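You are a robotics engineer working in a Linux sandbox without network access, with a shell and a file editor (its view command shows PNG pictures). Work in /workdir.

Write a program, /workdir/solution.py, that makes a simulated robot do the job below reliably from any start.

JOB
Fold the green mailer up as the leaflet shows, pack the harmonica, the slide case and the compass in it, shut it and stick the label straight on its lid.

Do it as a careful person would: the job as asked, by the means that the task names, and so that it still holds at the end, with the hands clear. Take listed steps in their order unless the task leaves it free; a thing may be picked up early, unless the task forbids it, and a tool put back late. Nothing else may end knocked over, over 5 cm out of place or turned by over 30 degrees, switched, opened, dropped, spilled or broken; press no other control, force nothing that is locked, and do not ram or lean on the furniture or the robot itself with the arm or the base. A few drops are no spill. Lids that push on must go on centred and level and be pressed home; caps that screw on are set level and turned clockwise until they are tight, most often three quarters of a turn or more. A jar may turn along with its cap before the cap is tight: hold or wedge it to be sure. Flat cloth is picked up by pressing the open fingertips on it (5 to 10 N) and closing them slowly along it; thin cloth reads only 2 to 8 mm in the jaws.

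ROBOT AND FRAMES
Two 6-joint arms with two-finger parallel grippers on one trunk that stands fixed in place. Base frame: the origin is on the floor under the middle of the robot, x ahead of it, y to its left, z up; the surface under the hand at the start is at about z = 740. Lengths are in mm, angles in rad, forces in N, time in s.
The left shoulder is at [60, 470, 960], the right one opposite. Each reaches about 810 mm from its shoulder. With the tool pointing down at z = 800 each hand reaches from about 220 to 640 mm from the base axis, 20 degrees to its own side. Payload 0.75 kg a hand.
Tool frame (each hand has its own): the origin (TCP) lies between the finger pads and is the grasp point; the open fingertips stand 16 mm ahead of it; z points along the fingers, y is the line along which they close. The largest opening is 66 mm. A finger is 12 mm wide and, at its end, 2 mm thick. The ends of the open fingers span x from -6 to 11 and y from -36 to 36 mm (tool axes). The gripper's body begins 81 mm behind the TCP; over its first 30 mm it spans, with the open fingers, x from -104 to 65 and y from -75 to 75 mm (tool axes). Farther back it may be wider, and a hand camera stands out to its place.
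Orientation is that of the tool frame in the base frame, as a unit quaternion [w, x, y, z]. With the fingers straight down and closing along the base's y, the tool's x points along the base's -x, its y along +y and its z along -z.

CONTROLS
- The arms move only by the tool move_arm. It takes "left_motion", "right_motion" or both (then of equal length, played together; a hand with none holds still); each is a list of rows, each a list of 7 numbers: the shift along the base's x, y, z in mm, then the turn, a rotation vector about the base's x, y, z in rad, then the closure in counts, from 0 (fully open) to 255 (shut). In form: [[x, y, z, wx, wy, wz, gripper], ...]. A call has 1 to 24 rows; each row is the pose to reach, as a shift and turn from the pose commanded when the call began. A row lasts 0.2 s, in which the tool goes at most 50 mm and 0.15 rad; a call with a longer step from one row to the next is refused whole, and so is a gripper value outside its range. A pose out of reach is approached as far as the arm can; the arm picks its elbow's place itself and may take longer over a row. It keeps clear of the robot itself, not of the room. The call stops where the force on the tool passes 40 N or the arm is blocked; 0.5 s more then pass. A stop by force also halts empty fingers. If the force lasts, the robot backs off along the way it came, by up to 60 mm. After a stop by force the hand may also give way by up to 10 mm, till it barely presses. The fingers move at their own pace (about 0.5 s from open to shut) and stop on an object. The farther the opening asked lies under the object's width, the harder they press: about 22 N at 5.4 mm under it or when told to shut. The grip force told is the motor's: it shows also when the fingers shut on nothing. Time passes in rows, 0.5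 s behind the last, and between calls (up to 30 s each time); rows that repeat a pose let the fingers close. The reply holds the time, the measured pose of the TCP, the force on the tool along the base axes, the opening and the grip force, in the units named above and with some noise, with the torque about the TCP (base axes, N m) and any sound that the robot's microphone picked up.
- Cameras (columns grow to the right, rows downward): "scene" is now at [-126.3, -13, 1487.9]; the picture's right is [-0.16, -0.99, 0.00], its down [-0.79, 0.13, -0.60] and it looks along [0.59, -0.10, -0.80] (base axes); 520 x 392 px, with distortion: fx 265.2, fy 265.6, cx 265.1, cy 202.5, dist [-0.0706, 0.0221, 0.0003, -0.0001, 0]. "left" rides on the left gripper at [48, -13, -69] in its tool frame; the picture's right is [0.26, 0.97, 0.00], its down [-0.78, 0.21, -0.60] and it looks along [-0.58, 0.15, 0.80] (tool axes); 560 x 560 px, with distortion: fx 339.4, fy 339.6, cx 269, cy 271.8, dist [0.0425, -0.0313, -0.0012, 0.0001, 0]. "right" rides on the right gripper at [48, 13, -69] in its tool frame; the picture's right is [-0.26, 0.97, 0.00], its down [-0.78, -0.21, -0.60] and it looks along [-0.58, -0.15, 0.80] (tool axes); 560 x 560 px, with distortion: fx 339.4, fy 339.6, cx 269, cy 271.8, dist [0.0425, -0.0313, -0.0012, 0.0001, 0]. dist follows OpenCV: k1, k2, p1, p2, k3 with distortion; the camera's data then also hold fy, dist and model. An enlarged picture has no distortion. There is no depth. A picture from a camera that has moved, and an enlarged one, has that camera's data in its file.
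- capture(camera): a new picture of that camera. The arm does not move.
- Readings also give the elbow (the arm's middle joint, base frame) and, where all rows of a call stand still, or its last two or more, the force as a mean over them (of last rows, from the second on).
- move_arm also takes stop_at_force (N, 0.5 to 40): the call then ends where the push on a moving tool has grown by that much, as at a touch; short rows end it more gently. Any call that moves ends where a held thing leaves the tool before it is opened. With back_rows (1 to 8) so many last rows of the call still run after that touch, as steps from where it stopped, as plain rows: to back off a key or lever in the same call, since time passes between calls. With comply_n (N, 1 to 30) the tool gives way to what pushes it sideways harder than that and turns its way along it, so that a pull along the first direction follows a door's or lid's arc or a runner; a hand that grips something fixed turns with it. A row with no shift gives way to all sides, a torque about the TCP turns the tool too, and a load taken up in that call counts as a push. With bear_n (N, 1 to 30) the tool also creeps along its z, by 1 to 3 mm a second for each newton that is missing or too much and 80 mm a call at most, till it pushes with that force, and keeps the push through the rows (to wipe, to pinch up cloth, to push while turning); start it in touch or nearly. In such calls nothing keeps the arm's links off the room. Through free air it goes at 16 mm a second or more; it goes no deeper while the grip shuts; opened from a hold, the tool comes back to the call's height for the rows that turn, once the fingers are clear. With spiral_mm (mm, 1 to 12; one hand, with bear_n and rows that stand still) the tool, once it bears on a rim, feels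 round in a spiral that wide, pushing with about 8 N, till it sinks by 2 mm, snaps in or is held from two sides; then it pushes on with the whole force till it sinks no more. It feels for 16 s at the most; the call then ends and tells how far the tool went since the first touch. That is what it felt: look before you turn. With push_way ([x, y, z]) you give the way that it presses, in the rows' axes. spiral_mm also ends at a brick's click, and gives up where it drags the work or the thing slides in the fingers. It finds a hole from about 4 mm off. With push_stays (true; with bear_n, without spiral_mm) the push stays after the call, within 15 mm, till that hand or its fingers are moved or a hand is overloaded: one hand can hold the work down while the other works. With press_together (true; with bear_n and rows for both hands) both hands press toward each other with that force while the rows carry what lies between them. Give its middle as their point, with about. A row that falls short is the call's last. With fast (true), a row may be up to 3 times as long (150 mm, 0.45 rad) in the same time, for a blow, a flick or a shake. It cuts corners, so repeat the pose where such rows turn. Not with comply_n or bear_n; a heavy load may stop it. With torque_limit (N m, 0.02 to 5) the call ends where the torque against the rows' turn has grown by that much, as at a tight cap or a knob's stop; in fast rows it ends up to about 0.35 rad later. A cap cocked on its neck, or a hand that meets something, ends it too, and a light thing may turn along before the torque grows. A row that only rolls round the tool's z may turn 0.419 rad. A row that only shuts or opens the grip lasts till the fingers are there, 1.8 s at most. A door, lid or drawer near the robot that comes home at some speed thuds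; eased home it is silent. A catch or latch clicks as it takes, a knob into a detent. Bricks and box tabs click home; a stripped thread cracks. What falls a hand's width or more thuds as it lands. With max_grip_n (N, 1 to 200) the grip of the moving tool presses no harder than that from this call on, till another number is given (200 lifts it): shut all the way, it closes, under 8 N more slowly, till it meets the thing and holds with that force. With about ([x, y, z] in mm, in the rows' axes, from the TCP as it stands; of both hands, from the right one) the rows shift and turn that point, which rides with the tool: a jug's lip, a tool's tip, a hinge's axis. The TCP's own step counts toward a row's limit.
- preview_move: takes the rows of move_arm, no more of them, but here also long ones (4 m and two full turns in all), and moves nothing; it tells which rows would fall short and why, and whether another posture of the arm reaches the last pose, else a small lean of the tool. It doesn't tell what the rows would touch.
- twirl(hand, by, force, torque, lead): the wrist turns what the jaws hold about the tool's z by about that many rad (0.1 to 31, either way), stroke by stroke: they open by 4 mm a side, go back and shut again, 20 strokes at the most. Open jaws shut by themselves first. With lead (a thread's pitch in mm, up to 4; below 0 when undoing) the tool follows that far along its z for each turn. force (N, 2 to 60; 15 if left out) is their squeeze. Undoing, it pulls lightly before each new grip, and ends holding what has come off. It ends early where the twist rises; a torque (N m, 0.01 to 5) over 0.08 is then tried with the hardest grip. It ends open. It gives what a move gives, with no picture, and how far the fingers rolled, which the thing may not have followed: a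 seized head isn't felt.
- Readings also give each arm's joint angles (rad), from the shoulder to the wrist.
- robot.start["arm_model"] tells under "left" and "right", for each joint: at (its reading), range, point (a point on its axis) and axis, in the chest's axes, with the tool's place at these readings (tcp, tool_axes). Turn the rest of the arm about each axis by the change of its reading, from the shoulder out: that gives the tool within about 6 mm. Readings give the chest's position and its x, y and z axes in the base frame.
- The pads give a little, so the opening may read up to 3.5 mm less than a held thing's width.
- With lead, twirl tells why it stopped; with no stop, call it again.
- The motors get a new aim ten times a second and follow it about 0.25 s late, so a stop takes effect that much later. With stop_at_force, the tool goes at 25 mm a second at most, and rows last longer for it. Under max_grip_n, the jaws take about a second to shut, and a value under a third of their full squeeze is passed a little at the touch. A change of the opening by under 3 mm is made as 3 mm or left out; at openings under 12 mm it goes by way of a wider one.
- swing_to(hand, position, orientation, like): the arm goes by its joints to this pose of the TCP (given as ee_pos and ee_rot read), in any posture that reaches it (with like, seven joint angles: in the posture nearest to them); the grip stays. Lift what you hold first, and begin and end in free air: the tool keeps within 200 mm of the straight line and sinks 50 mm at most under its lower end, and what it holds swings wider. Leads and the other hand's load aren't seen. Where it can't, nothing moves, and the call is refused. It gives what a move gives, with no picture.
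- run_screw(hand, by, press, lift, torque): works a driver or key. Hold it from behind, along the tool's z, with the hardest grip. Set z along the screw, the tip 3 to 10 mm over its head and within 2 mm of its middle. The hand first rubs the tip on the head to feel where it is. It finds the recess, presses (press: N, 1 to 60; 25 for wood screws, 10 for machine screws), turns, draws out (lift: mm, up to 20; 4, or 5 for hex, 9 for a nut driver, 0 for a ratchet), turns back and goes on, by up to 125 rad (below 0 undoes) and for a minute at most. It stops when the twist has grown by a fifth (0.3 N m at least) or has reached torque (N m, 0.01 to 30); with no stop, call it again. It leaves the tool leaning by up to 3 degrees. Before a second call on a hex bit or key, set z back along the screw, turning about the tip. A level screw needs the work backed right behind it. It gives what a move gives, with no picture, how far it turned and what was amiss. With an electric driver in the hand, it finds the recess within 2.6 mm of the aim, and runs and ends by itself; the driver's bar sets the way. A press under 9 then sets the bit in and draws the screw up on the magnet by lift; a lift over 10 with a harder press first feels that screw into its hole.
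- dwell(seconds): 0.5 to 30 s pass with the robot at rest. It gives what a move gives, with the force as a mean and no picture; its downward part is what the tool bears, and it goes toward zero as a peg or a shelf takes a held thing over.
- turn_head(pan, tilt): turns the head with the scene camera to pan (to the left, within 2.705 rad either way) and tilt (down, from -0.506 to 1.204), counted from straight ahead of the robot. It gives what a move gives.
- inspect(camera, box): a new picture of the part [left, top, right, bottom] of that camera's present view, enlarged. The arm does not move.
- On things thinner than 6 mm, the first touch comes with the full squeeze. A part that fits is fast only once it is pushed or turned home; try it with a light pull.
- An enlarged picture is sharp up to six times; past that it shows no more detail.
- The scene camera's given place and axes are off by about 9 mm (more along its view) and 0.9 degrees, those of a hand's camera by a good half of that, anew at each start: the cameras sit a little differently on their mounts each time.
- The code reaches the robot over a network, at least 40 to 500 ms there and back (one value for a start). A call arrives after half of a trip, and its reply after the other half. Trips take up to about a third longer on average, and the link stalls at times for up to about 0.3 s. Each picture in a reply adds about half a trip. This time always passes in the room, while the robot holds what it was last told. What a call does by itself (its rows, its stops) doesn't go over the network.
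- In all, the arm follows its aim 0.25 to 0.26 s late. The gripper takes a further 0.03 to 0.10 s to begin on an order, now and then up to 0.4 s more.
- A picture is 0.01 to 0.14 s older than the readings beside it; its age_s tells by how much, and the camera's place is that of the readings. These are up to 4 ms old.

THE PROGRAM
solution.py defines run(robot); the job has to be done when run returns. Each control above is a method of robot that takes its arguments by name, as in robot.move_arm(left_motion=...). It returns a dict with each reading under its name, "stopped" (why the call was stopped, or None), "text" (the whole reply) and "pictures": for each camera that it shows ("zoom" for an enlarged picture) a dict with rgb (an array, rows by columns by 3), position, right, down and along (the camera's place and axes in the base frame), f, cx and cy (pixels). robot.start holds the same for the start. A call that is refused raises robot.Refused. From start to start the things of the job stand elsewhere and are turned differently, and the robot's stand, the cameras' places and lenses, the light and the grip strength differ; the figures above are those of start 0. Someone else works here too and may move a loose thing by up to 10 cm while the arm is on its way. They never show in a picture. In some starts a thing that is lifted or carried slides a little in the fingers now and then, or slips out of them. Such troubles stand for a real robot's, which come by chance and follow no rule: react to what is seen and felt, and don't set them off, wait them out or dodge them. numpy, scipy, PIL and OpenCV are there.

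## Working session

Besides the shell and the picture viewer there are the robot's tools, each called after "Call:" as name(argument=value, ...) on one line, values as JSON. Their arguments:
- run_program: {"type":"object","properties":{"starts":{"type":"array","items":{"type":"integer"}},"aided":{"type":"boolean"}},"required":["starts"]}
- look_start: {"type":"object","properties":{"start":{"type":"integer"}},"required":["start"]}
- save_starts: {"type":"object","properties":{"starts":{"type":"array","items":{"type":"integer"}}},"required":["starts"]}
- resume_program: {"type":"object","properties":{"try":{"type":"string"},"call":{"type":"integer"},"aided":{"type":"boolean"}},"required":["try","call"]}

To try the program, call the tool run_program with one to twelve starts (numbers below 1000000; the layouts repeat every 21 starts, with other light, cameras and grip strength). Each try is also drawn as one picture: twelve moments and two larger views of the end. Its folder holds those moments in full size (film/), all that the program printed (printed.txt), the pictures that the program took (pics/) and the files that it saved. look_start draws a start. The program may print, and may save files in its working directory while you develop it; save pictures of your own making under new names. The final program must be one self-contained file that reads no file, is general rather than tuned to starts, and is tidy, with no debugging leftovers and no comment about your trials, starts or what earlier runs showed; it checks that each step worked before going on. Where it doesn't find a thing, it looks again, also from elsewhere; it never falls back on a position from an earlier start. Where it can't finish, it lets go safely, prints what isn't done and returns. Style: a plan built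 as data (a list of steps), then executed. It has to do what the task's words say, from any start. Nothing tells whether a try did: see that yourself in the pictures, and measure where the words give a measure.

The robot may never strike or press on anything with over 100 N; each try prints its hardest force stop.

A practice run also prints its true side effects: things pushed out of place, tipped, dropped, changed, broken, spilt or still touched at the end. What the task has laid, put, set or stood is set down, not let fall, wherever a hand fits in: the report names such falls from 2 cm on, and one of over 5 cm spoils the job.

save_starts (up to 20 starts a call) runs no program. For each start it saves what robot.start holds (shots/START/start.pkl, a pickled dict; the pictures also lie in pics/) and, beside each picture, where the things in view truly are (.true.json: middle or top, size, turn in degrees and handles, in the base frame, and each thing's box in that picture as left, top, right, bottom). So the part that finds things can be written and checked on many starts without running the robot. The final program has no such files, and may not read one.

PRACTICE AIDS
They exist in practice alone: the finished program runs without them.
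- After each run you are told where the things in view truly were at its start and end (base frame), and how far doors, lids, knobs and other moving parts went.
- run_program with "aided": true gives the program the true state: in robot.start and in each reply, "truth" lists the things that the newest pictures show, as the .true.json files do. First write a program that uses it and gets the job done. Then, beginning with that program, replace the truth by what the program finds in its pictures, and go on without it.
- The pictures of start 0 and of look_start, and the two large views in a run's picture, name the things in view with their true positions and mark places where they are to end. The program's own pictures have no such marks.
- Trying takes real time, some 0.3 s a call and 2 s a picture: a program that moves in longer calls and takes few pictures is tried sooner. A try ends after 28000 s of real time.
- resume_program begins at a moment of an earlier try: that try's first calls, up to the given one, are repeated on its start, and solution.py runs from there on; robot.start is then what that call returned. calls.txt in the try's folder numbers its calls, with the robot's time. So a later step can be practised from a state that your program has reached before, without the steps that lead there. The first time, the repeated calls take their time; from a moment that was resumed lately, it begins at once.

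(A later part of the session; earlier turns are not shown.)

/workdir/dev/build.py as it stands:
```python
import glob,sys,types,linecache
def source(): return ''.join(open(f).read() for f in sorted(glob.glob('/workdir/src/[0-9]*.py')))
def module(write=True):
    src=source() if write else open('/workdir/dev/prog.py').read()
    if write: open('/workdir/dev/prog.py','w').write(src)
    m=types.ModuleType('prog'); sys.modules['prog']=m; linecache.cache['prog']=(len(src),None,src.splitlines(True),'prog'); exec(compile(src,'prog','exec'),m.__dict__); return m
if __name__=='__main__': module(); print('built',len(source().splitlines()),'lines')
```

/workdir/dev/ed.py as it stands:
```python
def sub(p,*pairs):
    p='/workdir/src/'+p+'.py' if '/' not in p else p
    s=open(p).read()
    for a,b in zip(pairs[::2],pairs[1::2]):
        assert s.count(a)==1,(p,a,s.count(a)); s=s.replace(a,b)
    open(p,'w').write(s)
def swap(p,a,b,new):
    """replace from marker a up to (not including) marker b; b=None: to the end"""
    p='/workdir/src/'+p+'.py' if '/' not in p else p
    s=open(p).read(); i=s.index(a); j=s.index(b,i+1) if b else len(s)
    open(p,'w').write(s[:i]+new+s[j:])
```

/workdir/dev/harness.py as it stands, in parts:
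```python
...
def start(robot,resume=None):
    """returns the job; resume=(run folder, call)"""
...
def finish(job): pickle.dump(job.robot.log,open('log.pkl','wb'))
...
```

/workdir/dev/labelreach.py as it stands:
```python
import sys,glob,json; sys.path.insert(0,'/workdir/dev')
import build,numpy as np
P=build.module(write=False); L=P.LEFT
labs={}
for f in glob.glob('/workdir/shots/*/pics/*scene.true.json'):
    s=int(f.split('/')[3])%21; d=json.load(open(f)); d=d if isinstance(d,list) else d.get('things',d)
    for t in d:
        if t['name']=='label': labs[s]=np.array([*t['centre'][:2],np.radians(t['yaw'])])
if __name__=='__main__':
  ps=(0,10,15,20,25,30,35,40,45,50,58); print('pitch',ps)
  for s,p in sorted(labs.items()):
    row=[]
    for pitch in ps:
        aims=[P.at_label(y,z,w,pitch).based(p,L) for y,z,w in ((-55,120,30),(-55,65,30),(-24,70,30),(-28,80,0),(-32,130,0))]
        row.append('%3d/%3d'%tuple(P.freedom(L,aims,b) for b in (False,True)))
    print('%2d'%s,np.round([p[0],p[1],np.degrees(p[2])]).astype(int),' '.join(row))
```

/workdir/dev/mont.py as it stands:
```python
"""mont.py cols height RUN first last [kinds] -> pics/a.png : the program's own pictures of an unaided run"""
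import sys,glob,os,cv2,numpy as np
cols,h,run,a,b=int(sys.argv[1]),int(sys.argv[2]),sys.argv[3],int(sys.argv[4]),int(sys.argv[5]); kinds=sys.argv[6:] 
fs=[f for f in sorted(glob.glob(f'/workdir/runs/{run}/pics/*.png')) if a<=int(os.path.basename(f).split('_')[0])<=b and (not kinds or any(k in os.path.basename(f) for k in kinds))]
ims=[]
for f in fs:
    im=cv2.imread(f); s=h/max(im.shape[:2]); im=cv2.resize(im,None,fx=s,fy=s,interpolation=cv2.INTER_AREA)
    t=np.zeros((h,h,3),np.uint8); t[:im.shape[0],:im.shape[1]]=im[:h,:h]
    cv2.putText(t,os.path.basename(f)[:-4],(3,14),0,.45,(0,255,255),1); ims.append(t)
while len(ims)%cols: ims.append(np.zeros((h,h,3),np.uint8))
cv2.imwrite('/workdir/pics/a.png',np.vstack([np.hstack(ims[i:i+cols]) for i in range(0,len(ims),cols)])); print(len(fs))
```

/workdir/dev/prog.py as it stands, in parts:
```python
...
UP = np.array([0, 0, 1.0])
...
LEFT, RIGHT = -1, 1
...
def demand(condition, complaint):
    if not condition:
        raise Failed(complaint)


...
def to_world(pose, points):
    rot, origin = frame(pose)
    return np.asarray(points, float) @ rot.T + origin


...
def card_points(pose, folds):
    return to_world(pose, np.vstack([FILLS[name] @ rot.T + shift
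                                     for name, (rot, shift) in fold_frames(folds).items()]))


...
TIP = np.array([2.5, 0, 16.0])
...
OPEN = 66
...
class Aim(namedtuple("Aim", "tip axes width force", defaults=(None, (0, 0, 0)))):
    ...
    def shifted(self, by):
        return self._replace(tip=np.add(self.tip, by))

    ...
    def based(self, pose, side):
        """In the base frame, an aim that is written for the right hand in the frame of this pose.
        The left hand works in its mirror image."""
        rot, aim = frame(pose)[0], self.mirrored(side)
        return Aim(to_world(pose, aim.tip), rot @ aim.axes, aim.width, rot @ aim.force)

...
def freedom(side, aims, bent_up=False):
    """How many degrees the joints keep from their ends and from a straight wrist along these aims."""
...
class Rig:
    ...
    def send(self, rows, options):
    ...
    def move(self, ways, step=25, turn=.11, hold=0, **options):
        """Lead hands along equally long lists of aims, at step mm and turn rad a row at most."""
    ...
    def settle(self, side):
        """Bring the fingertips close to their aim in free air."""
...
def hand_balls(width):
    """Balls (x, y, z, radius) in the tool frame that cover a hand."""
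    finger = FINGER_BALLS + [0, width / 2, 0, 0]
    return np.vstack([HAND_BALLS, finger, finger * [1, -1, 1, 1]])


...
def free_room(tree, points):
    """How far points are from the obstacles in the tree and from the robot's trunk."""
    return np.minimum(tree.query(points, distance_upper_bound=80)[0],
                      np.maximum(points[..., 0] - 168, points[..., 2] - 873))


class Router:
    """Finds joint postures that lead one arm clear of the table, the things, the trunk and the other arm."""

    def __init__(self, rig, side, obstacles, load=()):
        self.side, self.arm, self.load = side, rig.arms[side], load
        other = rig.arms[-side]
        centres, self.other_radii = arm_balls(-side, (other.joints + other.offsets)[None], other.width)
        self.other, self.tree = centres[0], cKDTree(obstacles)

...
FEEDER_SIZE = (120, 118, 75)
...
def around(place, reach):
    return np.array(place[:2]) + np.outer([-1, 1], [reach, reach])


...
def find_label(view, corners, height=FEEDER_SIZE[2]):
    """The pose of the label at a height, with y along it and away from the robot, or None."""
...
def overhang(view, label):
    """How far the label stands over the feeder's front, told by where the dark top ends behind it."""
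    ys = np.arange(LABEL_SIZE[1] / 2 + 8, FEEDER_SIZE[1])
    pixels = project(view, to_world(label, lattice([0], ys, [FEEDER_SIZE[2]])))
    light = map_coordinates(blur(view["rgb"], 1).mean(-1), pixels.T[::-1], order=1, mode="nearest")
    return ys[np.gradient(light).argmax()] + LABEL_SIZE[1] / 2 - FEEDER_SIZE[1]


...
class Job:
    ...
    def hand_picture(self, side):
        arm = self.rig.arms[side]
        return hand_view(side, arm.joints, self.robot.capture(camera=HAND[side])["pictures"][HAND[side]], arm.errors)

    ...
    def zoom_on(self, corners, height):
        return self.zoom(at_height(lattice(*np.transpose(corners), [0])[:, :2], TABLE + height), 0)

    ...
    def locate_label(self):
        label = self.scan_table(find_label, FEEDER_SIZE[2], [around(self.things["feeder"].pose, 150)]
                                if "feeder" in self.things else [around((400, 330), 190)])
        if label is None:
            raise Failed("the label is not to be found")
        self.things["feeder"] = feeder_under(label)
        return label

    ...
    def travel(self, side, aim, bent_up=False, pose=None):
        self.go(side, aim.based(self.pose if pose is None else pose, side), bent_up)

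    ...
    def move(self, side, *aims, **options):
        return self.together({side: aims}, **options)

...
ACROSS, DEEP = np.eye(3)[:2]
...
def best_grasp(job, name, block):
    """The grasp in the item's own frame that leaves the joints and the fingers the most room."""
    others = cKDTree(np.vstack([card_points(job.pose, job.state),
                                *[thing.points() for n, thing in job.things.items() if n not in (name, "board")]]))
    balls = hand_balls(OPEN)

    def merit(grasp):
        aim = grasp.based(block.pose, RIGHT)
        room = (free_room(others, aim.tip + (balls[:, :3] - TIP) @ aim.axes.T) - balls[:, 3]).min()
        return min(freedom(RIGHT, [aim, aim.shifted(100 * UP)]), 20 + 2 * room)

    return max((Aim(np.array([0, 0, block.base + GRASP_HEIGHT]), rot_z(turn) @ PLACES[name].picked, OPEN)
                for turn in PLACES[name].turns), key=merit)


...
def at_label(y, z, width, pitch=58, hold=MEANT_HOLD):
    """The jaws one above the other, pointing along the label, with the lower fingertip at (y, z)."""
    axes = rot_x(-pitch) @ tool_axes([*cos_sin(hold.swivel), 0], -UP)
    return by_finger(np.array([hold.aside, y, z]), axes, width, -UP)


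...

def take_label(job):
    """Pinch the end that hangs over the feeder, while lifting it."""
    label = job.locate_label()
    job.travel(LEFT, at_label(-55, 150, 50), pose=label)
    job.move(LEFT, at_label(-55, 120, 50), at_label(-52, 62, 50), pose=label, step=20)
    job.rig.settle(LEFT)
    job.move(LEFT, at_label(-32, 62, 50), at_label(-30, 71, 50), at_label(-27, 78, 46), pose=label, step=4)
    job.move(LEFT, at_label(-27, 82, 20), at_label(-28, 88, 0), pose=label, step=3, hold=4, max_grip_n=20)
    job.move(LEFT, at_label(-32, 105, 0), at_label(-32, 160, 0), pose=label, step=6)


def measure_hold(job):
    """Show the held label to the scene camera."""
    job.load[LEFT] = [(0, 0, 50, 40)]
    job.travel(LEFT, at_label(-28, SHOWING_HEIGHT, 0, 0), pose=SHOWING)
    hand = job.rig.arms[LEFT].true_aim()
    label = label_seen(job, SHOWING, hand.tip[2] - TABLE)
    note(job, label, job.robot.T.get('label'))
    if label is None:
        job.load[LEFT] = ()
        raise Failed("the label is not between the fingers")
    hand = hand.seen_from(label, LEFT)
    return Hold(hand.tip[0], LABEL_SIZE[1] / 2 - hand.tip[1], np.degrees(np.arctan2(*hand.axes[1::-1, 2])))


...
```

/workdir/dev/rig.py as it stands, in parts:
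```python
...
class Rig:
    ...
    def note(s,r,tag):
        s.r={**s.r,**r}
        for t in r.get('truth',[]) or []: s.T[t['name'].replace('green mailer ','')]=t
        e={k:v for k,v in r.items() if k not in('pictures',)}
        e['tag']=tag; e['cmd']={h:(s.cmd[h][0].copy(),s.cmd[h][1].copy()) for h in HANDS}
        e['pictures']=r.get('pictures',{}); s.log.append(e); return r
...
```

Call:
run_program(starts=[19,15,115], aided=true)

```text
start 19: the program crashed; ended at 76 s after 81 calls; force stops 1, the hardest at 40 N; side effects: none; picture: runs/126_start19/film.png
truly, at the start (base frame, mm): green mailer middle [315.0, 78.0, 741.0], turned -51.0 degrees; harmonica middle [491.0, -302.0, 757.0], turned -5.0 degrees; green mailer inside top [318.0, 81.0, 743.0], turned -51.0 degrees; slide case middle [448.0, -468.0, 756.0], turned -4.0 degrees; compass middle [500.0, -389.0, 756.0], turned -28.0 degrees; label middle [339.0, 392.0, 815.0], turned -100.0 degrees; green mailer right outer wall middle [394.0, -21.0, 741.0], turned to -0.0 degrees (shut 90.0, open 0.0); green mailer front wall middle [248.0, 25.0, 741.0], turned to 0.0 degrees (shut 90.0, open 0.0); green mailer right front ear middle [324.0, -68.0, 741.0], turned to -0.0 degrees (shut 90.0, open 0.0); green mailer right wall top middle [415.0, -47.0, 741.0], turned to 0.0 degrees (shut 90.0, open 0.0); green mailer back wall middle [382.0, 132.0, 741.0], turned to -0.0 degrees (shut 90.0, open 0.0); green mailer right back ear middle [455.0, 37.0, 741.0], turned to 0.0 degrees (shut 90.0, open 0.0); green mailer right inner wall middle [434.0, -71.0, 741.0], turned to 0.0 degrees (shut 90.0, open 0.0); green mailer lid middle [447.0, 184.0, 741.0], turned to -0.0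 degrees (shut 90.0, open 0.0); green mailer right lid wing middle [515.0, 100.0, 741.0], turned to 0.0 degrees (shut 90.0, open 0.0); green mailer left outer wall middle [235.0, 178.0, 741.0], turned to -0.0 degrees (shut 90.0, open 0.0)
truly, at the end (base frame, mm): green mailer middle [315.0, 78.0, 741.0], turned -51.0 degrees; harmonica middle [491.0, -302.0, 757.0], turned -5.0 degrees; green mailer inside top [318.0, 81.0, 743.0], turned -51.0 degrees; slide case middle [448.0, -468.0, 756.0], turned -4.0 degrees; compass middle [500.0, -389.0, 756.0], turned -28.0 degrees; label middle [339.0, 392.0, 815.0], turned -100.0 degrees; label feeder middle [383.0, 384.0, 777.0], turned -100.0 degrees; green mailer left lid wing middle [380.0, 269.0, 741.0], turned to 0.0 degrees (shut 90.0, open 0.0); green mailer left back ear middle [306.0, 224.0, 741.0], turned to 0.0 degrees (shut 90.0, open 0.0); green mailer left inner wall middle [195.0, 228.0, 741.0], turned to 0.0 degrees (shut 90.0, open 0.0); green mailer left wall top middle [215.0, 203.0, 741.0], turned to 0.0 degrees (shut 90.0, open 0.0); green mailer left outer wall middle [235.0, 178.0, 741.0], turned to -0.0 degrees (shut 90.0, open 0.0); green mailer lid middle [447.0, 184.0, 741.0], turned to -0.0 degrees (shut 90.0, open 0.0); green mailer tuck flap middle [510.0, 234.0, 741.0], turned to -0.0 degrees (shut 90.0, open 0.0); green mailer back wall middle [382.0, 132.0, 741.0], turned to -0.0 degrees (shut 90.0, open 0.0); keepsake board middle [480.0, -386.0, 744.0], turned -8.0 degrees
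truly, parts that move: green mailer right outer wall turns from 90 (shut) to 0 (open) degrees: -0 at the start, -0 to -0 on the way, -0 at the end; green mailer front wall turns from 90 (shut) to 0 (open) degrees: 0 at the start, 0 to 0 on the way, 0 at the end; green mailer right front ear turns from 90 (shut) to 0 (open) degrees: -0 at the start, -0 to -0 on the way, -0 at the end; green mailer right wall top turns from 90 (shut) to 0 (open) degrees: 0 at the start, 0 to 0 on the way, 0 at the end; green mailer back wall turns from 90 (shut) to 0 (open) degrees: -0 at the start, -0 to -0 on the way, -0 at the end; green mailer right back ear turns from 90 (shut) to 0 (open) degrees: 0 at the start, 0 to 0 on the way, 0 at the end; green mailer right inner wall turns from 90 (shut) to 0 (open) degrees: 0 at the start, 0 to 0 on the way, 0 at the end; green mailer lid turns from 90 (shut) to 0 (open) degrees: -0 at the start, -0 to -0 on the way, -0 at the end
overhang 22.0
110 77 seen [ 2.8 -1.7  0.4] tip [ -0.3 -51.  111. ] [339.0, 392.0, 815.0] 0
79 settle:475 stopped in row 1 (left hand): the force on the tool passed its limit at 40 N (the readings are from after the stop) (hand on the robot's body)
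Traceback (most recent call last):
  File "solution.py", line 15, in run
    job.move(L,A(-50,60,38),pose=label,step=20); job.rig.settle(L); see('60')
                                                 ~~~~~~~~~~~~~~^^^
  File "prog", line 475, in settle
    self.play([{side: arm.correct(.7 * error)}])
    ~~~~~~~~~^^^^^^^^^^^^^^^^^^^^^^^^^^^^^^^^^^^
  File "prog", line 448, in play
    raise Failed(reply["stopped"] or "a place is out of reach")
prog.Failed: stopped in row 1 (left hand): the force on the tool passed its limit at 40 N (the readings are from after the stop) (hand on the robot's body); the commanded pose is now the measured one

start 15: the program ran to its end; ended at 90 s after 88 calls; force stops 0; side effects: ml label is still touched; picture: runs/126_start15/film.png
truly, at the start (base frame, mm): green mailer middle [278.0, 59.0, 741.0], turned -77.0 degrees; harmonica middle [364.0, -354.0, 757.0], turned 82.0 degrees; green mailer inside top [282.0, 60.0, 743.0], turned -77.0 degrees; slide case middle [527.0, -406.0, 756.0], turned 83.0 degrees; compass middle [452.0, -351.0, 756.0], turned 59.0 degrees; label middle [365.0, 407.0, 815.0], turned -98.0 degrees; keepsake board middle [448.0, -370.0, 744.0], turned 79.0 degrees; green mailer back wall middle [362.0, 78.0, 741.0], turned to -0.0 degrees (shut 90.0, open 0.0); green mailer front wall middle [195.0, 40.0, 741.0], turned to 0.0 degrees (shut 90.0, open 0.0); green mailer right outer wall middle [306.0, -65.0, 741.0], turned to -0.0 degrees (shut 90.0, open 0.0); green mailer right back ear middle [387.0, -39.0, 741.0], turned to 0.0 degrees (shut 90.0, open 0.0); green mailer right front ear middle [222.0, -76.0, 741.0], turned to -0.0 degrees (shut 90.0, open 0.0); green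 mailer right wall top middle [313.0, -97.0, 741.0], turned to 0.0 degrees (shut 90.0, open 0.0); green mailer left outer wall middle [250.0, 183.0, 741.0], turned to -0.0 degrees (shut 90.0, open 0.0); green mailer right inner wall middle [320.0, -128.0, 741.0], turned to 0.0 degrees (shut 90.0, open 0.0); green mailer left back ear middle [334.0, 194.0, 741.0], turned to 0.0 degrees (shut 90.0, open 0.0)
truly, at the end (base frame, mm): green mailer middle [278.0, 59.0, 741.0], turned -77.0 degrees; harmonica middle [364.0, -354.0, 757.0], turned 82.0 degrees; green mailer inside top [282.0, 60.0, 743.0], turned -77.0 degrees; slide case middle [527.0, -406.0, 756.0], turned 83.0 degrees; compass middle [452.0, -351.0, 756.0], turned 59.0 degrees; label middle [323.0, -3.0, 974.0], turned -90.0 degrees; green mailer back wall middle [362.0, 78.0, 741.0], turned to -0.0 degrees (shut 90.0, open 0.0); green mailer right inner wall middle [320.0, -128.0, 741.0], turned to 0.0 degrees (shut 90.0, open 0.0); green mailer right lid wing middle [468.0, -9.0, 741.0], turned to 0.0 degrees (shut 90.0, open 0.0); green mailer lid middle [443.0, 96.0, 741.0], turned to -0.0 degrees (shut 90.0, open 0.0); green mailer left outer wall middle [250.0, 183.0, 741.0], turned to -0.0 degrees (shut 90.0, open 0.0); green mailer left back ear middle [334.0, 194.0, 741.0], turned to 0.0 degrees (shut 90.0, open 0.0); keepsake board middle [448.0, -370.0, 744.0], turned 79.0 degrees; green mailer left lid wing middle [421.0, 202.0, 741.0], turned to 0.0 degrees (shut 90.0, open 0.0); green mailer left inner wall middle [236.0, 246.0, 741.0], turned to 0.0 degrees (shut 90.0, open 0.0); green mailer tuck flap middle [522.0, 114.0, 741.0], turned to -0.0 degrees (shut 90.0, open 0.0)
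truly, parts that move: green mailer back wall turns from 90 (shut) to 0 (open) degrees: -0 at the start, -0 to -0 on the way, -0 at the end; green mailer front wall turns from 90 (shut) to 0 (open) degrees: 0 at the start, 0 to 0 on the way, 0 at the end; green mailer right outer wall turns from 90 (shut) to 0 (open) degrees: -0 at the start, -0 to -0 on the way, -0 at the end; green mailer right back ear turns from 90 (shut) to 0 (open) degrees: 0 at the start, 0 to 0 on the way, 0 at the end; green mailer right front ear turns from 90 (shut) to 0 (open) degrees: -0 at the start, -0 to -0 on the way, -0 at the end; green mailer right wall top turns from 90 (shut) to 0 (open) degrees: 0 at the start, 0 to 0 on the way, 0 at the end; green mailer left outer wall turns from 90 (shut) to 0 (open) degrees: -0 at the start, -0 to -0 on the way, -0 at the end; green mailer right inner wall turns from 90 (shut) to 0 (open) degrees: 0 at the start, 0 to 0 on the way, 0 at the end
overhang 22.0
110 78 seen [ 3.3 -1.  -0.1] tip [  0.9 -50.9 112.5] [365.0, 407.0, 815.0] 0
60 80 seen [ 91.2  41.8 -71. ] tip [  1.5 -50.3  60.7] [365.0, 407.0, 815.0] 0
under 82 seen [ 5.1  3.3 -0.4] tip [  0.6 -26.7  69.8] [366.0, 407.0, 817.0] 0
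shut 84 seen None tip [ -0.2 -26.   81.2] [362.0, 408.0, 824.0] 24
[ 3.  59.9 78.4]

start 115: the program ran to its end; ended at 89 s after 80 calls; force stops 0; side effects: ml label is still touched; picture: runs/126_start115/film.png
truly, at the start (base frame, mm): green mailer middle [373.0, 12.0, 741.0], turned -66.0 degrees; harmonica middle [580.0, -503.0, 757.0], turned -156.0 degrees; green mailer inside top [376.0, 14.0, 743.0], turned -66.0 degrees; slide case middle [539.0, -336.0, 756.0], turned -155.0 degrees; compass middle [531.0, -430.0, 756.0], turned -179.0 degrees; label middle [452.0, 373.0, 815.0], turned -104.0 degrees; green mailer front wall middle [295.0, -23.0, 741.0], turned to 0.0 degrees (shut 90.0, open 0.0); green mailer back wall middle [451.0, 47.0, 741.0], turned to -0.0 degrees (shut 90.0, open 0.0); green mailer left outer wall middle [320.0, 128.0, 741.0], turned to -0.0 degrees (shut 90.0, open 0.0); green mailer left front ear middle [247.0, 86.0, 741.0], turned to -0.0 degrees (shut 90.0, open 0.0); green mailer left back ear middle [400.0, 156.0, 741.0], turned to 0.0 degrees (shut 90.0, open 0.0); green mailer left wall top middle [307.0, 158.0, 741.0], turned to 0.0 degrees (shut 90.0, open 0.0); green mailer right outer wall middle [425.0, -104.0, 741.0], turned to -0.0 degrees (shut 90.0, open 0.0); green mailer left inner wall middle [294.0, 187.0, 741.0], turned to 0.0 degrees (shut 90.0, open 0.0); green mailer right front ear middle [345.0, -132.0, 741.0], turned to -0.0 degrees (shut 90.0, open 0.0); green mailer right back ear middle [499.0, -62.0, 741.0], turned to 0.0 degrees (shut 90.0, open 0.0)
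truly, at the end (base frame, mm): green mailer middle [373.0, 12.0, 741.0], turned -66.0 degrees; harmonica middle [580.0, -503.0, 757.0], turned -156.0 degrees; green mailer inside top [376.0, 14.0, 743.0], turned -66.0 degrees; slide case middle [539.0, -336.0, 756.0], turned -155.0 degrees; compass middle [531.0, -430.0, 756.0], turned -179.0 degrees; label middle [331.0, -4.0, 976.0], turned -91.0 degrees; green mailer front wall middle [295.0, -23.0, 741.0], turned to 0.0 degrees (shut 90.0, open 0.0); green mailer right front ear middle [345.0, -132.0, 741.0], turned to -0.0 degrees (shut 90.0, open 0.0); green mailer left outer wall middle [320.0, 128.0, 741.0], turned to -0.0 degrees (shut 90.0, open 0.0); green mailer left wall top middle [307.0, 158.0, 741.0], turned to 0.0 degrees (shut 90.0, open 0.0); green mailer right outer wall middle [425.0, -104.0, 741.0], turned to -0.0 degrees (shut 90.0, open 0.0); green mailer back wall middle [451.0, 47.0, 741.0], turned to -0.0 degrees (shut 90.0, open 0.0); green mailer left inner wall middle [294.0, 187.0, 741.0], turned to 0.0 degrees (shut 90.0, open 0.0); green mailer right wall top middle [439.0, -134.0, 741.0], turned to 0.0 degrees (shut 90.0, open 0.0); green mailer left back ear middle [400.0, 156.0, 741.0], turned to 0.0 degrees (shut 90.0, open 0.0); green mailer right back ear middle [499.0, -62.0, 741.0], turned to 0.0 degrees (shut 90.0, open 0.0)
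truly, parts that move: green mailer front wall turns from 90 (shut) to 0 (open) degrees: 0 at the start, 0 to 0 on the way, 0 at the end; green mailer back wall turns from 90 (shut) to 0 (open) degrees: -0 at the start, -0 to -0 on the way, -0 at the end; green mailer left outer wall turns from 90 (shut) to 0 (open) degrees: -0 at the start, -0 to -0 on the way, -0 at the end; green mailer left front ear turns from 90 (shut) to 0 (open) degrees: -0 at the start, -0 to -0 on the way, -0 at the end; green mailer left back ear turns from 90 (shut) to 0 (open) degrees: 0 at the start, 0 to 0 on the way, 0 at the end; green mailer left wall top turns from 90 (shut) to 0 (open) degrees: 0 at the start, 0 to 0 on the way, 0 at the end; green mailer right outer wall turns from 90 (shut) to 0 (open) degrees: -0 at the start, -0 to -0 on the way, -0 at the end; green mailer left inner wall turns from 90 (shut) to 0 (open) degrees: 0 at the start, 0 to 0 on the way, 0 at the end
overhang 22.0
110 70 seen [ 4.3 -0.3 -0.5] tip [  2.2 -50.9 110.8] [452.0, 373.0, 815.0] 0
60 72 seen [ 4.   1.8 -0.5] tip [  1.  -51.1  60.8] [452.0, 373.0, 815.0] 0
under 74 seen [5.2 4.  0.2] tip [  0.5 -26.8  69.6] [452.0, 373.0, 817.0] 0
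shut 76 seen None tip [  0.1 -26.8  81.4] [449.0, 374.0, 823.0] 23
[ 3.9 62.9 77.3]
```

```bash
cd /workdir && cat > dev/labelroom.py <<'E'
from labelreach import *
from scipy.spatial import cKDTree
tree=cKDTree(np.array([[9999.,0,0]]))
def room(p,ks):
    aims=[P.at_label(*k).based(p,L) for k in ks]; r=[]
    for a in aims:
        b=P.hand_balls(a.width); r.append((P.free_room(tree,a.tip+(b[:,:3]-P.TIP)@a.axes.T)-b[:,3]).clip(None,60).min())
    return '%3d/%3d'%(min(r),P.freedom(L,aims))
ways={'old':((-55,120,50,58),(-52,62,50,58),(-32,62,50,58),(-28,88,0,58),(-32,105,0,58)),
 'hit':((-50,60,38,42),),
 'n42':((-52,62,44,58),(-40,61,41,50),(-29,60,38,42),(-25,72,38,42),(-25,82,0,42),(-27,105,0,50),(-32,160,0,58)),
 'n46':((-52,62,44,58),(-29,60,38,46),(-25,72,38,46),(-25,82,0,46),(-27,105,0,52),(-32,160,0,58))}
print(list(ways))
for s,p in sorted(labs.items()): print('%2d'%s,np.round([p[0],p[1],np.degrees(p[2])]).astype(int),*[room(p,k) for k in ways.values()])
E
cd dev && python3 labelroom.py; grep -n "settle\|take_label\|7[789] " ../runs/126_start19/trace.txt | tail -4 | cut -c1-200
```

```text
['old', 'hit', 'n42', 'n46']
 0 [400 259 -92]  60/ 39  27/ 43  35/ 40  45/ 40
 1 [363 381 -98]  32/ 24  11/ 15  16/ 17  25/ 18
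 3 [419 265 -90]  60/ 39  37/ 46  44/ 40  53/ 40
 4 [ 338  381 -100]   8/ 19  -9/ 10   2/ 12   4/ 14
 5 [343 278 -92]  14/ 40  -3/ 34   8/ 35  11/ 36
 6 [358 344 -56]  60/ 50  29/ 47  40/ 47  47/ 49
 7 [359 285 -89]  31/ 40  11/ 36  17/ 37  25/ 38
 8 [357 317 -99]  26/ 31   8/ 24  11/ 25  19/ 27
 9 [396 296 -65]  60/ 48  44/ 44  52/ 44  60/ 45
10 [ 452  373 -104]  60/ 17  46/ 27  58/ 17  60/ 17
11 [367 372 -97]  36/ 26  11/ 17  19/ 19  27/ 21
12 [355 336 -85]  29/ 35  11/ 29  16/ 30  24/ 31
13 [ 370  364 -105]  38/ 21  11/ 15  19/ 17  27/ 19
14 [ 415  301 -103]  60/ 26  28/ 31  40/ 27  49/ 27
15 [365 407 -98]  34/ 21  11/ 12  18/ 14  27/ 16
16 [403 354 -85]  60/ 34  27/ 32  37/ 33  46/ 35
17 [348 353 -55]  57/ 48  27/ 47  35/ 47  45/ 47
18 [363 324 -82]  37/ 40  11/ 34  19/ 35  27/ 36
19 [ 339  392 -100]   9/ 18  -8/  9   2/ 11   5/ 13
37:77 capture see:11>hand_picture:1033 
38:78 74   |l [-257  196   82] e[1.9 2.4 7.5] f[ 1  5 24] w38/0 
39:79 75 settle:475  |l [-254  196   81] e[4.7 3.2 7. ] f[2 2 7] w38/0 stopped in row 1 (left hand): the force on the tool passed its limit at 40 N (the readings are from after the stop) (hand on the 
```

```bash
cd /workdir && python3 - <<'E'
import sys; sys.path.insert(0,'dev')
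from ed import *
swap('85_label','def take_label(job):','def measure_hold','''def pinching(job, label):
    """The aims that go under the label's end, and shut on it while lifting it. A steep finger may
    push the label back, so they lie as flat as the trunk allows."""
    flat = [(-29, 60, 38, 42), (-27, 66, 38, 42), (-25.5, 72, 38, 42), (-25, 76, 20, 42), (-25, 82, 0, 42)]
    steep = [(-32, 62, 50, 58), (-30, 71, 50, 58), (-27, 78, 46, 58), (-27, 82, 20, 58), (-28, 88, 0, 58)]
    tree = cKDTree(card_points(job.pose, job.state))
    for rows in np.linspace(flat, steep, 5):
        aims = [at_label(*row) for row in rows]
        if min(hand_room(tree, aim.based(label, LEFT)) for aim in aims) > 8:
            break
    return aims


def take_label(job):
    """Pinch the end that hangs over the feeder, after a last look at it from close by."""
    label = job.locate_label()
    loose_end = overhang(job.zoom_on(around(label, 130), FEEDER_SIZE[2]), label)
    demand(loose_end > 2, "the label does not hang over the feeder")
    job.travel(LEFT, at_label(-55, 150, OPEN), pose=label)
    job.move(LEFT, at_label(-53, 115, OPEN), pose=label, step=20)
    seen = find_label(job.hand_picture(LEFT), around(label, 80))
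    note(job, 'label', loose_end, label, seen)
    demand(seen is not None and np.linalg.norm(seen[:2] - label[:2]) < 12, "the label was moved")
    label[:2] = to_world(label, min(0, loose_end - 17) * DEEP)[:2]
    aims = pinching(job, label)
    job.move(LEFT, at_label(-52, 62, 50), pose=label, step=20)
    job.rig.settle(LEFT)
    job.move(LEFT, *aims[:3], pose=label, step=4, turn=.05)
    job.move(LEFT, *aims[3:], pose=label, step=3, hold=4, max_grip_n=20)
    job.move(LEFT, aims[-1].shifted([0, -4, 20]), at_label(-32, 160, 0), pose=label, step=6)


''')
sub('20_arms','''class Router:''','''def hand_room(tree, aim):
    """The least free room round a hand at an aim."""
    balls = hand_balls(aim.width)
    return (free_room(tree, aim.tip + (balls[:, :3] - TIP) @ aim.axes.T) - balls[:, 3]).min()


class Router:''')
sub('75_packing','''    balls = hand_balls(OPEN)

    def merit(grasp):
        aim = grasp.based(block.pose, RIGHT)
        room = (free_room(others, aim.tip + (balls[:, :3] - TIP) @ aim.axes.T) - balls[:, 3]).min()
        return min(freedom(RIGHT, [aim, aim.shifted(100 * UP)]), 20 + 2 * room)
''','''
    def merit(grasp):
        aim = grasp.based(block.pose, RIGHT)
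        return min(freedom(RIGHT, [aim, aim.shifted(100 * UP)]), 20 + 2 * hand_room(others, aim))
''')
E
python3 dev/build.py; ls runs/126_start115/*.pkl runs/126_start19/*.pkl; cat > dev/exp_take.py <<'E'
import sys; sys.path.insert(0,'/workdir/dev')
from harness import *
RUN=('126_start115',66); LAG=-2; STEEP=True
L=P.LEFT
def run(robot):
    job=start(robot,RUN); px=job.robot; rig=job.rig; arm=rig.arms[L]; send=rig.send
    def late(rows,options):
        if options.get('max_grip_n')!=20: return send(rows,options)
        ws=([arm.order.width]*LAG+[r[L].width for r in rows]) if LAG>=0 else [r[L].width for r in rows][-LAG:]+[rows[-1][L].width]*9
        return send([{L:r[L]._replace(width=w)} for r,w in zip(rows,ws)],options)
    rig.send=late
    if STEEP: P.hand_room=lambda *a:0
    try:
        P.take_label(job); print(np.array(P.measure_hold(job)))
    except P.Failed as e: print(e)
    finally: finish(job)
E
cp dev/exp_take.py solution.py
```

```text
built 2115 lines
runs/126_start115/log.pkl
runs/126_start115/snap_65.pkl
runs/126_start19/log.pkl
runs/126_start19/snap_72.pkl
```

```bash
cd /workdir && sed -i "s/('126_start115',66)/('126_start115',65)/" solution.py dev/exp_take.py
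```

```text
(no output)
```

Call:
resume_program(try="126_start115", call=65, aided=true)

```text
start 115: the program ran to its end; ended at 89 s after 14 calls; force stops 0; side effects: ml label is still touched; picture: runs/127_start115/film.png
truly, at the start (base frame, mm): green mailer middle [373.0, 12.0, 741.0], turned -66.0 degrees; harmonica middle [580.0, -503.0, 757.0], turned -156.0 degrees; green mailer inside top [376.0, 14.0, 743.0], turned -66.0 degrees; slide case middle [539.0, -336.0, 756.0], turned -155.0 degrees; compass middle [531.0, -430.0, 756.0], turned -179.0 degrees; label middle [452.0, 373.0, 815.0], turned -104.0 degrees; green mailer front wall middle [295.0, -23.0, 741.0], turned to 0.0 degrees (shut 90.0, open 0.0); green mailer back wall middle [451.0, 47.0, 741.0], turned to -0.0 degrees (shut 90.0, open 0.0); green mailer left outer wall middle [320.0, 128.0, 741.0], turned to -0.0 degrees (shut 90.0, open 0.0); green mailer left front ear middle [247.0, 86.0, 741.0], turned to -0.0 degrees (shut 90.0, open 0.0); green mailer left back ear middle [400.0, 156.0, 741.0], turned to 0.0 degrees (shut 90.0, open 0.0); green mailer left wall top middle [307.0, 158.0, 741.0], turned to 0.0 degrees (shut 90.0, open 0.0); green mailer right outer wall middle [425.0, -104.0, 741.0], turned to -0.0 degrees (shut 90.0, open 0.0); green mailer left inner wall middle [294.0, 187.0, 741.0], turned to 0.0 degrees (shut 90.0, open 0.0); green mailer right front ear middle [345.0, -132.0, 741.0], turned to -0.0 degrees (shut 90.0, open 0.0); green mailer right back ear middle [499.0, -62.0, 741.0], turned to 0.0 degrees (shut 90.0, open 0.0)
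truly, at the end (base frame, mm): green mailer middle [373.0, 12.0, 741.0], turned -66.0 degrees; harmonica middle [580.0, -503.0, 757.0], turned -156.0 degrees; green mailer inside top [376.0, 14.0, 743.0], turned -66.0 degrees; slide case middle [539.0, -336.0, 756.0], turned -155.0 degrees; compass middle [531.0, -430.0, 756.0], turned -179.0 degrees; label middle [335.0, -1.0, 975.0], turned -90.0 degrees; green mailer front wall middle [295.0, -23.0, 741.0], turned to 0.0 degrees (shut 90.0, open 0.0); green mailer left front ear middle [247.0, 86.0, 741.0], turned to -0.0 degrees (shut 90.0, open 0.0); green mailer right front ear middle [345.0, -132.0, 741.0], turned to -0.0 degrees (shut 90.0, open 0.0); green mailer left outer wall middle [320.0, 128.0, 741.0], turned to -0.0 degrees (shut 90.0, open 0.0); green mailer left wall top middle [307.0, 158.0, 741.0], turned to 0.0 degrees (shut 90.0, open 0.0); green mailer right outer wall middle [425.0, -104.0, 741.0], turned to -0.0 degrees (shut 90.0, open 0.0); green mailer back wall middle [451.0, 47.0, 741.0], turned to -0.0 degrees (shut 90.0, open 0.0); green mailer left inner wall middle [294.0, 187.0, 741.0], turned to 0.0 degrees (shut 90.0, open 0.0); green mailer right wall top middle [439.0, -134.0, 741.0], turned to 0.0 degrees (shut 90.0, open 0.0); green mailer left back ear middle [400.0, 156.0, 741.0], turned to 0.0 degrees (shut 90.0, open 0.0)
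truly, parts that move: green mailer front wall turns from 90 (shut) to 0 (open) degrees: 0 at the start, 0 to 0 on the way, 0 at the end; green mailer back wall turns from 90 (shut) to 0 (open) degrees: -0 at the start, -0 to -0 on the way, -0 at the end; green mailer left outer wall turns from 90 (shut) to 0 (open) degrees: -0 at the start, -0 to -0 on the way, -0 at the end; green mailer left front ear turns from 90 (shut) to 0 (open) degrees: -0 at the start, -0 to -0 on the way, -0 at the end; green mailer left back ear turns from 90 (shut) to 0 (open) degrees: 0 at the start, 0 to 0 on the way, 0 at the end; green mailer left wall top turns from 90 (shut) to 0 (open) degrees: 0 at the start, 0 to 0 on the way, 0 at the end; green mailer right outer wall turns from 90 (shut) to 0 (open) degrees: -0 at the start, -0 to -0 on the way, -0 at the end; green mailer left inner wall turns from 90 (shut) to 0 (open) degrees: 0 at the start, 0 to 0 on the way, 0 at the end
[ 2.1 66.3 77.8]
```

```bash
cd /workdir && python3 - <<'E'
import sys; sys.path.insert(0,'dev')
from ed import *
sub('85_label','[(-29, 60, 38, 42), (-27, 66, 38, 42), (-25.5, 72, 38, 42), (-25, 76, 20, 42), (-25, 82, 0, 42)]','[(-30, 60, 38, 42), (-28, 66, 38, 42), (-26, 72, 38, 42), (-26, 76, 20, 42), (-26, 82, 0, 42)]',
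 'pose=label, step=4, turn=.05)','pose=label, step=4, turn=.05, hold=4)')
E
python3 dev/build.py; sed "s/^RUN=.*/RUN=('126_start19',72); LAG=0; STEEP=False/" dev/exp_take.py > solution.py
```

```text
built 2115 lines
```

Call:
resume_program(try="126_start19", call=72, aided=true)

```text
start 19: the program ran to its end; ended at 86 s after 14 calls; force stops 0; side effects: ml label is still touched; picture: runs/128_start19/film.png
truly, at the start (base frame, mm): green mailer middle [315.0, 78.0, 741.0], turned -51.0 degrees; harmonica middle [491.0, -302.0, 757.0], turned -5.0 degrees; green mailer inside top [318.0, 81.0, 743.0], turned -51.0 degrees; slide case middle [448.0, -468.0, 756.0], turned -4.0 degrees; compass middle [500.0, -389.0, 756.0], turned -28.0 degrees; label middle [339.0, 392.0, 815.0], turned -100.0 degrees; green mailer right outer wall middle [394.0, -21.0, 741.0], turned to -0.0 degrees (shut 90.0, open 0.0); green mailer front wall middle [248.0, 25.0, 741.0], turned to 0.0 degrees (shut 90.0, open 0.0); green mailer right front ear middle [324.0, -68.0, 741.0], turned to -0.0 degrees (shut 90.0, open 0.0); green mailer right wall top middle [415.0, -47.0, 741.0], turned to 0.0 degrees (shut 90.0, open 0.0); green mailer back wall middle [382.0, 132.0, 741.0], turned to -0.0 degrees (shut 90.0, open 0.0); green mailer right back ear middle [455.0, 37.0, 741.0], turned to 0.0 degrees (shut 90.0, open 0.0); green mailer right inner wall middle [434.0, -71.0, 741.0], turned to 0.0 degrees (shut 90.0, open 0.0); green mailer lid middle [447.0, 184.0, 741.0], turned to -0.0 degrees (shut 90.0, open 0.0); green mailer right lid wing middle [515.0, 100.0, 741.0], turned to 0.0 degrees (shut 90.0, open 0.0); green mailer left outer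 wall middle [235.0, 178.0, 741.0], turned to -0.0 degrees (shut 90.0, open 0.0)
truly, at the end (base frame, mm): green mailer middle [315.0, 78.0, 741.0], turned -51.0 degrees; harmonica middle [491.0, -302.0, 757.0], turned -5.0 degrees; green mailer inside top [318.0, 81.0, 743.0], turned -51.0 degrees; slide case middle [448.0, -468.0, 756.0], turned -4.0 degrees; compass middle [500.0, -389.0, 756.0], turned -28.0 degrees; label middle [314.0, -5.0, 975.0], turned -91.0 degrees; green mailer front wall middle [248.0, 25.0, 741.0], turned to 0.0 degrees (shut 90.0, open 0.0); green mailer right front ear middle [324.0, -68.0, 741.0], turned to -0.0 degrees (shut 90.0, open 0.0); green mailer right outer wall middle [394.0, -21.0, 741.0], turned to -0.0 degrees (shut 90.0, open 0.0); green mailer right wall top middle [415.0, -47.0, 741.0], turned to 0.0 degrees (shut 90.0, open 0.0); green mailer left front ear middle [174.0, 119.0, 741.0], turned to -0.0 degrees (shut 90.0, open 0.0); green mailer right inner wall middle [434.0, -71.0, 741.0], turned to 0.0 degrees (shut 90.0, open 0.0); green mailer back wall middle [382.0, 132.0, 741.0], turned to -0.0 degrees (shut 90.0, open 0.0); green mailer left outer wall middle [235.0, 178.0, 741.0], turned to -0.0 degrees (shut 90.0, open 0.0); green mailer right back ear middle [455.0, 37.0, 741.0], turned to 0.0 degrees (shut 90.0, open 0.0); green mailer left wall top middle [215.0, 203.0, 741.0], turned to 0.0 degrees (shut 90.0, open 0.0)
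truly, parts that move: green mailer right outer wall turns from 90 (shut) to 0 (open) degrees: -0 at the start, -0 to -0 on the way, -0 at the end; green mailer front wall turns from 90 (shut) to 0 (open) degrees: 0 at the start, 0 to 0 on the way, 0 at the end; green mailer right front ear turns from 90 (shut) to 0 (open) degrees: -0 at the start, -0 to -0 on the way, -0 at the end; green mailer right wall top turns from 90 (shut) to 0 (open) degrees: 0 at the start, 0 to 0 on the way, 0 at the end; green mailer back wall turns from 90 (shut) to 0 (open) degrees: -0 at the start, -0 to -0 on the way, -0 at the end; green mailer right back ear turns from 90 (shut) to 0 (open) degrees: 0 at the start, 0 to 0 on the way, 0 at the end; green mailer right inner wall turns from 90 (shut) to 0 (open) degrees: 0 at the start, 0 to 0 on the way, 0 at the end; green mailer lid turns from 90 (shut) to 0 (open) degrees: -0 at the start, -0 to -0 on the way, -0 at the end
[ 5.8 61.3 77.8]
```

```bash
cd /workdir && cut -c1-200 runs/128_start19/trace.txt; tail -5 runs/111_start120/printed.txt; grep -n "" runs/111_start120/calls.txt | wc -l; ls runs/111_start120/pics | grep png | tail -48 | tr '\n' ' '
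```

```text
73 inspect take_label:1977>locate_label:1083>scan_table:1068>zoom_on:1062>zoom:1034 
74 inspect take_label:1978>zoom_on:1062>zoom:1034 
76 70 take_label:1981>late:8  |l [-250  202  135] e[-0.7  0.1  2.6] f[ 0 -1  3] w66/0 
77 capture take_label:1982>hand_picture:1039 
77 NOTE label 22.0 [349.8 394.9  -1.7] [350.8 390.8  -1.7]
78 72 take_label:1987>late:8  |l [-253  197   79] e[ 0.5 -0.1  3.3] f[1 1 3] w50/0 
79 73 take_label:1988>settle:475>late:8  |l [-250  198   76] e[3.5 0.4 0.4] f[-3 -2  2] w50/0 
80 74 take_label:1988>settle:475>late:8  |l [-252  198   75] e[ 1.4  0.5 -0.4] f[ 5  0 -4] w50/0 
81 77 take_label:1989>late:8  |l [-241  209   84] e[-0.2 -0.2 -2. ] f[-2 -1 -6] w37/0 
82 80 take_label:1990>late:10  |l [-252  201   82] e[-1.6  0.1 -0. ] f[2 1 1] w0/20 
83 83 take_label:1991>late:8  |l [-254  196  159] e[ 0.7 -0.4 -0.7] f[ 0  0 -4] w0/20 
86 inspect measure_hold:1999>label_seen:1959>zoom_on:1062>zoom:1034 
86 NOTE [325.2  -5.2  -1.6] {'name': 'label', 'centre': [314.0, -5.0, 975.0], 'size': [50.0, 76.0, 0.0], 'yaw': -90.0, 'tilt': 6, 'foot_top_z': [972.0, 979.0], 'n': 86}
Trouble while trying to shut the lid: the fingers do not get over the lid's corner
Trouble while trying to shut the lid: the fingers do not get over the lid's corner
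The mailer is folded, packed, shut and labelled.
662
497_zoom.png 503_zoom.png 504_zoom.png 508_right.png 515_zoom.png 516_right.png 524_zoom.png 526_right.png 531_zoom.png 532_zoom.png 536_right.png 547_zoom.png 548_right.png 554_zoom.png 556_right.png 560_zoom.png 561_zoom.png 565_right.png 577_zoom.png 578_right.png 584_zoom.png 586_right.png 590_zoom.png 593_zoom.png 607_zoom.png 608_zoom.png 611_zoom.png 618_zoom.png 619_zoom.png 622_zoom.png 629_zoom.png 630_zoom.png 633_zoom.png 647_zoom.png 648_zoom.png 651_zoom.png 654_zoom.png 659_zoom.png 660_zoom.png 661_zoom.png 672_zoom.png 674_zoom.png 692_zoom.png 693_zoom.png 694_zoom.png 695_zoom.png 718_zoom.png 719_zoom.png 
```

```bash
cd /workdir && python3 - <<'E'
import sys; sys.path.insert(0,'dev')
from ed import *
sub('85_label','for aim in aims) > 8:','for aim in aims) > 18:','at_label(-52, 62, 50)','at_label(-50, 62, 50)','at_label(-53, 115, OPEN)','at_label(-52, 115, OPEN)')
E
python3 dev/build.py; python3 dev/mont.py 5 330 111_start120 590 654; sed -n 548,612p runs/111_start120/calls.txt | awk '{printf "%s %s %s; ",$1,$2,$4}'; grep -h "tuck_flap" runs/1[01]?_start*/trace.txt | grep "tuck_flap:[0-9]* " | awk 'NR<0'; for r in runs/110_start*; do grep -B1 "PEEK down" $r/trace.txt | grep -v inspect | cut -c1-140 | sed 's/ .*|r/ /' | tr '\n' ' '; grep -B2 "PEEK down" $r/trace.txt | head -1 | sed 's/.*|r//'; done
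```

```text
built 2115 lines
15
548 1132.0 move_arm; 549 1133.5 swing_to; 550 1135.2 swing_to; 551 1137.0 swing_to; 552 1138.7 swing_to; 553 1139.0 inspect; 554 1139.7 inspect; 555 1141.7 swing_to; 556 1143.4 swing_to; 557 1143.8 inspect; 558 1145.6 move_arm; 559 1149.6 move_arm; 560 1151.5 move_arm; 561 1153.9 move_arm; 562 1155.6 swing_to; 563 1157.3 swing_to; 564 1157.6 inspect; 565 1159.9 inspect; 566 1161.8 swing_to; 567 1163.7 swing_to; 568 1164.0 inspect; 569 1165.9 move_arm; 570 1169.8 move_arm; 571 1171.7 move_arm; 572 1174.3 move_arm; 573 1176.0 swing_to; 574 1177.6 swing_to; 575 1178.0 inspect; 576 1179.9 inspect; 577 1181.9 swing_to; 578 1183.6 swing_to; 579 1183.9 inspect; 580 1185.8 move_arm; 581 1189.7 move_arm; 582 1191.4 move_arm; 583 1192.4 swing_to; 584 1193.5 swing_to; 585 1194.5 move_arm; 586 1199.9 move_arm; 587 1201.7 move_arm; 588 1205.6 move_arm; 589 1221.4 dwell; 590 1223.7 move_arm; 591 1225.7 swing_to; 592 1226.0 inspect; 593 1226.9 inspect; 594 1229.2 swing_to; 595 1230.6 swing_to; 596 1231.0 inspect; 597 1232.6 move_arm; 598 1234.9 move_arm; 599 1235.2 inspect; 600 1239.5 move_arm; 601 1241.9 move_arm; 602 1243.6 swing_to; 603 1245.2 swing_to; 604 1245.5 inspect; 605 1246.1 inspect; 606 1246.6 inspect; 607 1248.8 swing_to; 608 1250.6 move_arm; 609 1251.7 move_arm; 610 1254.5 move_arm; 611 1257.8 move_arm; 612 1261.3 move_arm; 654 PEEK down lt=79 li=99 B=90 F=89 ri=85 lw=96 rt=93 L=10 T=115 rw=93 x=418 y=-124 yaw=-89  [  1  18 144] e[ 1.2 -2.9 -3.4] f[-7  7  3] w43/1 
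585 PEEK down lbe=89 B=91 lt=81 li=98 F=89 lw=96 L=10 rw=93 rt=93 T=115 x=416 y=-123 yaw=-86  [  1  17 143] e[ 1.3 -3.1 -4.5] f[-6  7  3] w43/0 
619 PEEK down F=89 B=91 rt=94 lt=80 lw=97 L=11 li=99 T=114 ri=85 rw=90 x=414 y=-134 yaw=-87  [  0  18 144] e[ 0.3 -2.8 -3.9] f[-5  5  2] w45/0 
601 PEEK down B=90 F=89 rt=93 L=10 lt=80 lw=95 T=117 li=98 ri=86 rw=93 x=403 y=-115 yaw=-88  [  1  19 145] e[ 0.8 -2.5 -2.9] f[-6  7  3] w44/0 
623 PEEK down B=91 L=10 ri=86 lw=92 lt=80 rt=93 F=89 li=98 T=115 rw=94 x=413 y=-126 yaw=-89  [  1  19 144] e[ 0.6 -2.9 -3.6] f[-7  7  3] w43/1 
683 PEEK down F=89 lt=79 li=99 B=91 ri=86 rt=93 lw=95 rw=93 L=9 T=112 x=412 y=-130 yaw=-88  [  1  18 146] e[ 0.7 -2.5 -1.6] f[-5  6  4] w44/2 
603 PEEK down B=91 lbe=89 lt=80 F=89 li=98 L=10 lw=95 rt=93 rw=92 T=113 x=420 y=-122 yaw=-83  [  1  18 143] e[ 0.7 -2.8 -5. ] f[-7  8  3] w43/1 
575 PEEK down F=89 lt=80 B=91 li=98 lbe=89 rt=93 rw=91 lw=94 L=10 T=115 x=407 y=-108 yaw=-89  [  1  19 143] e[ 1.5 -2.  -4.4] f[-8  8  4] w44/0 
675 PEEK down lt=79 F=89 li=99 lbe=89 B=91 lw=94 rt=89 L=10 rw=93 T=112 x=415 y=-129 yaw=-85  [  0  18 142] e[ 0.2 -3.3 -5.6] f[-8  8  4] w45/0 
639 PEEK down lt=80 B=91 li=99 lw=97 F=89 L=10 ri=85 rt=93 rw=92 T=117 x=424 y=-131 yaw=-88  [  2  19 142] e[ 2.1 -2.1 -6.1] f[-6  7  2] w43/0 
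```

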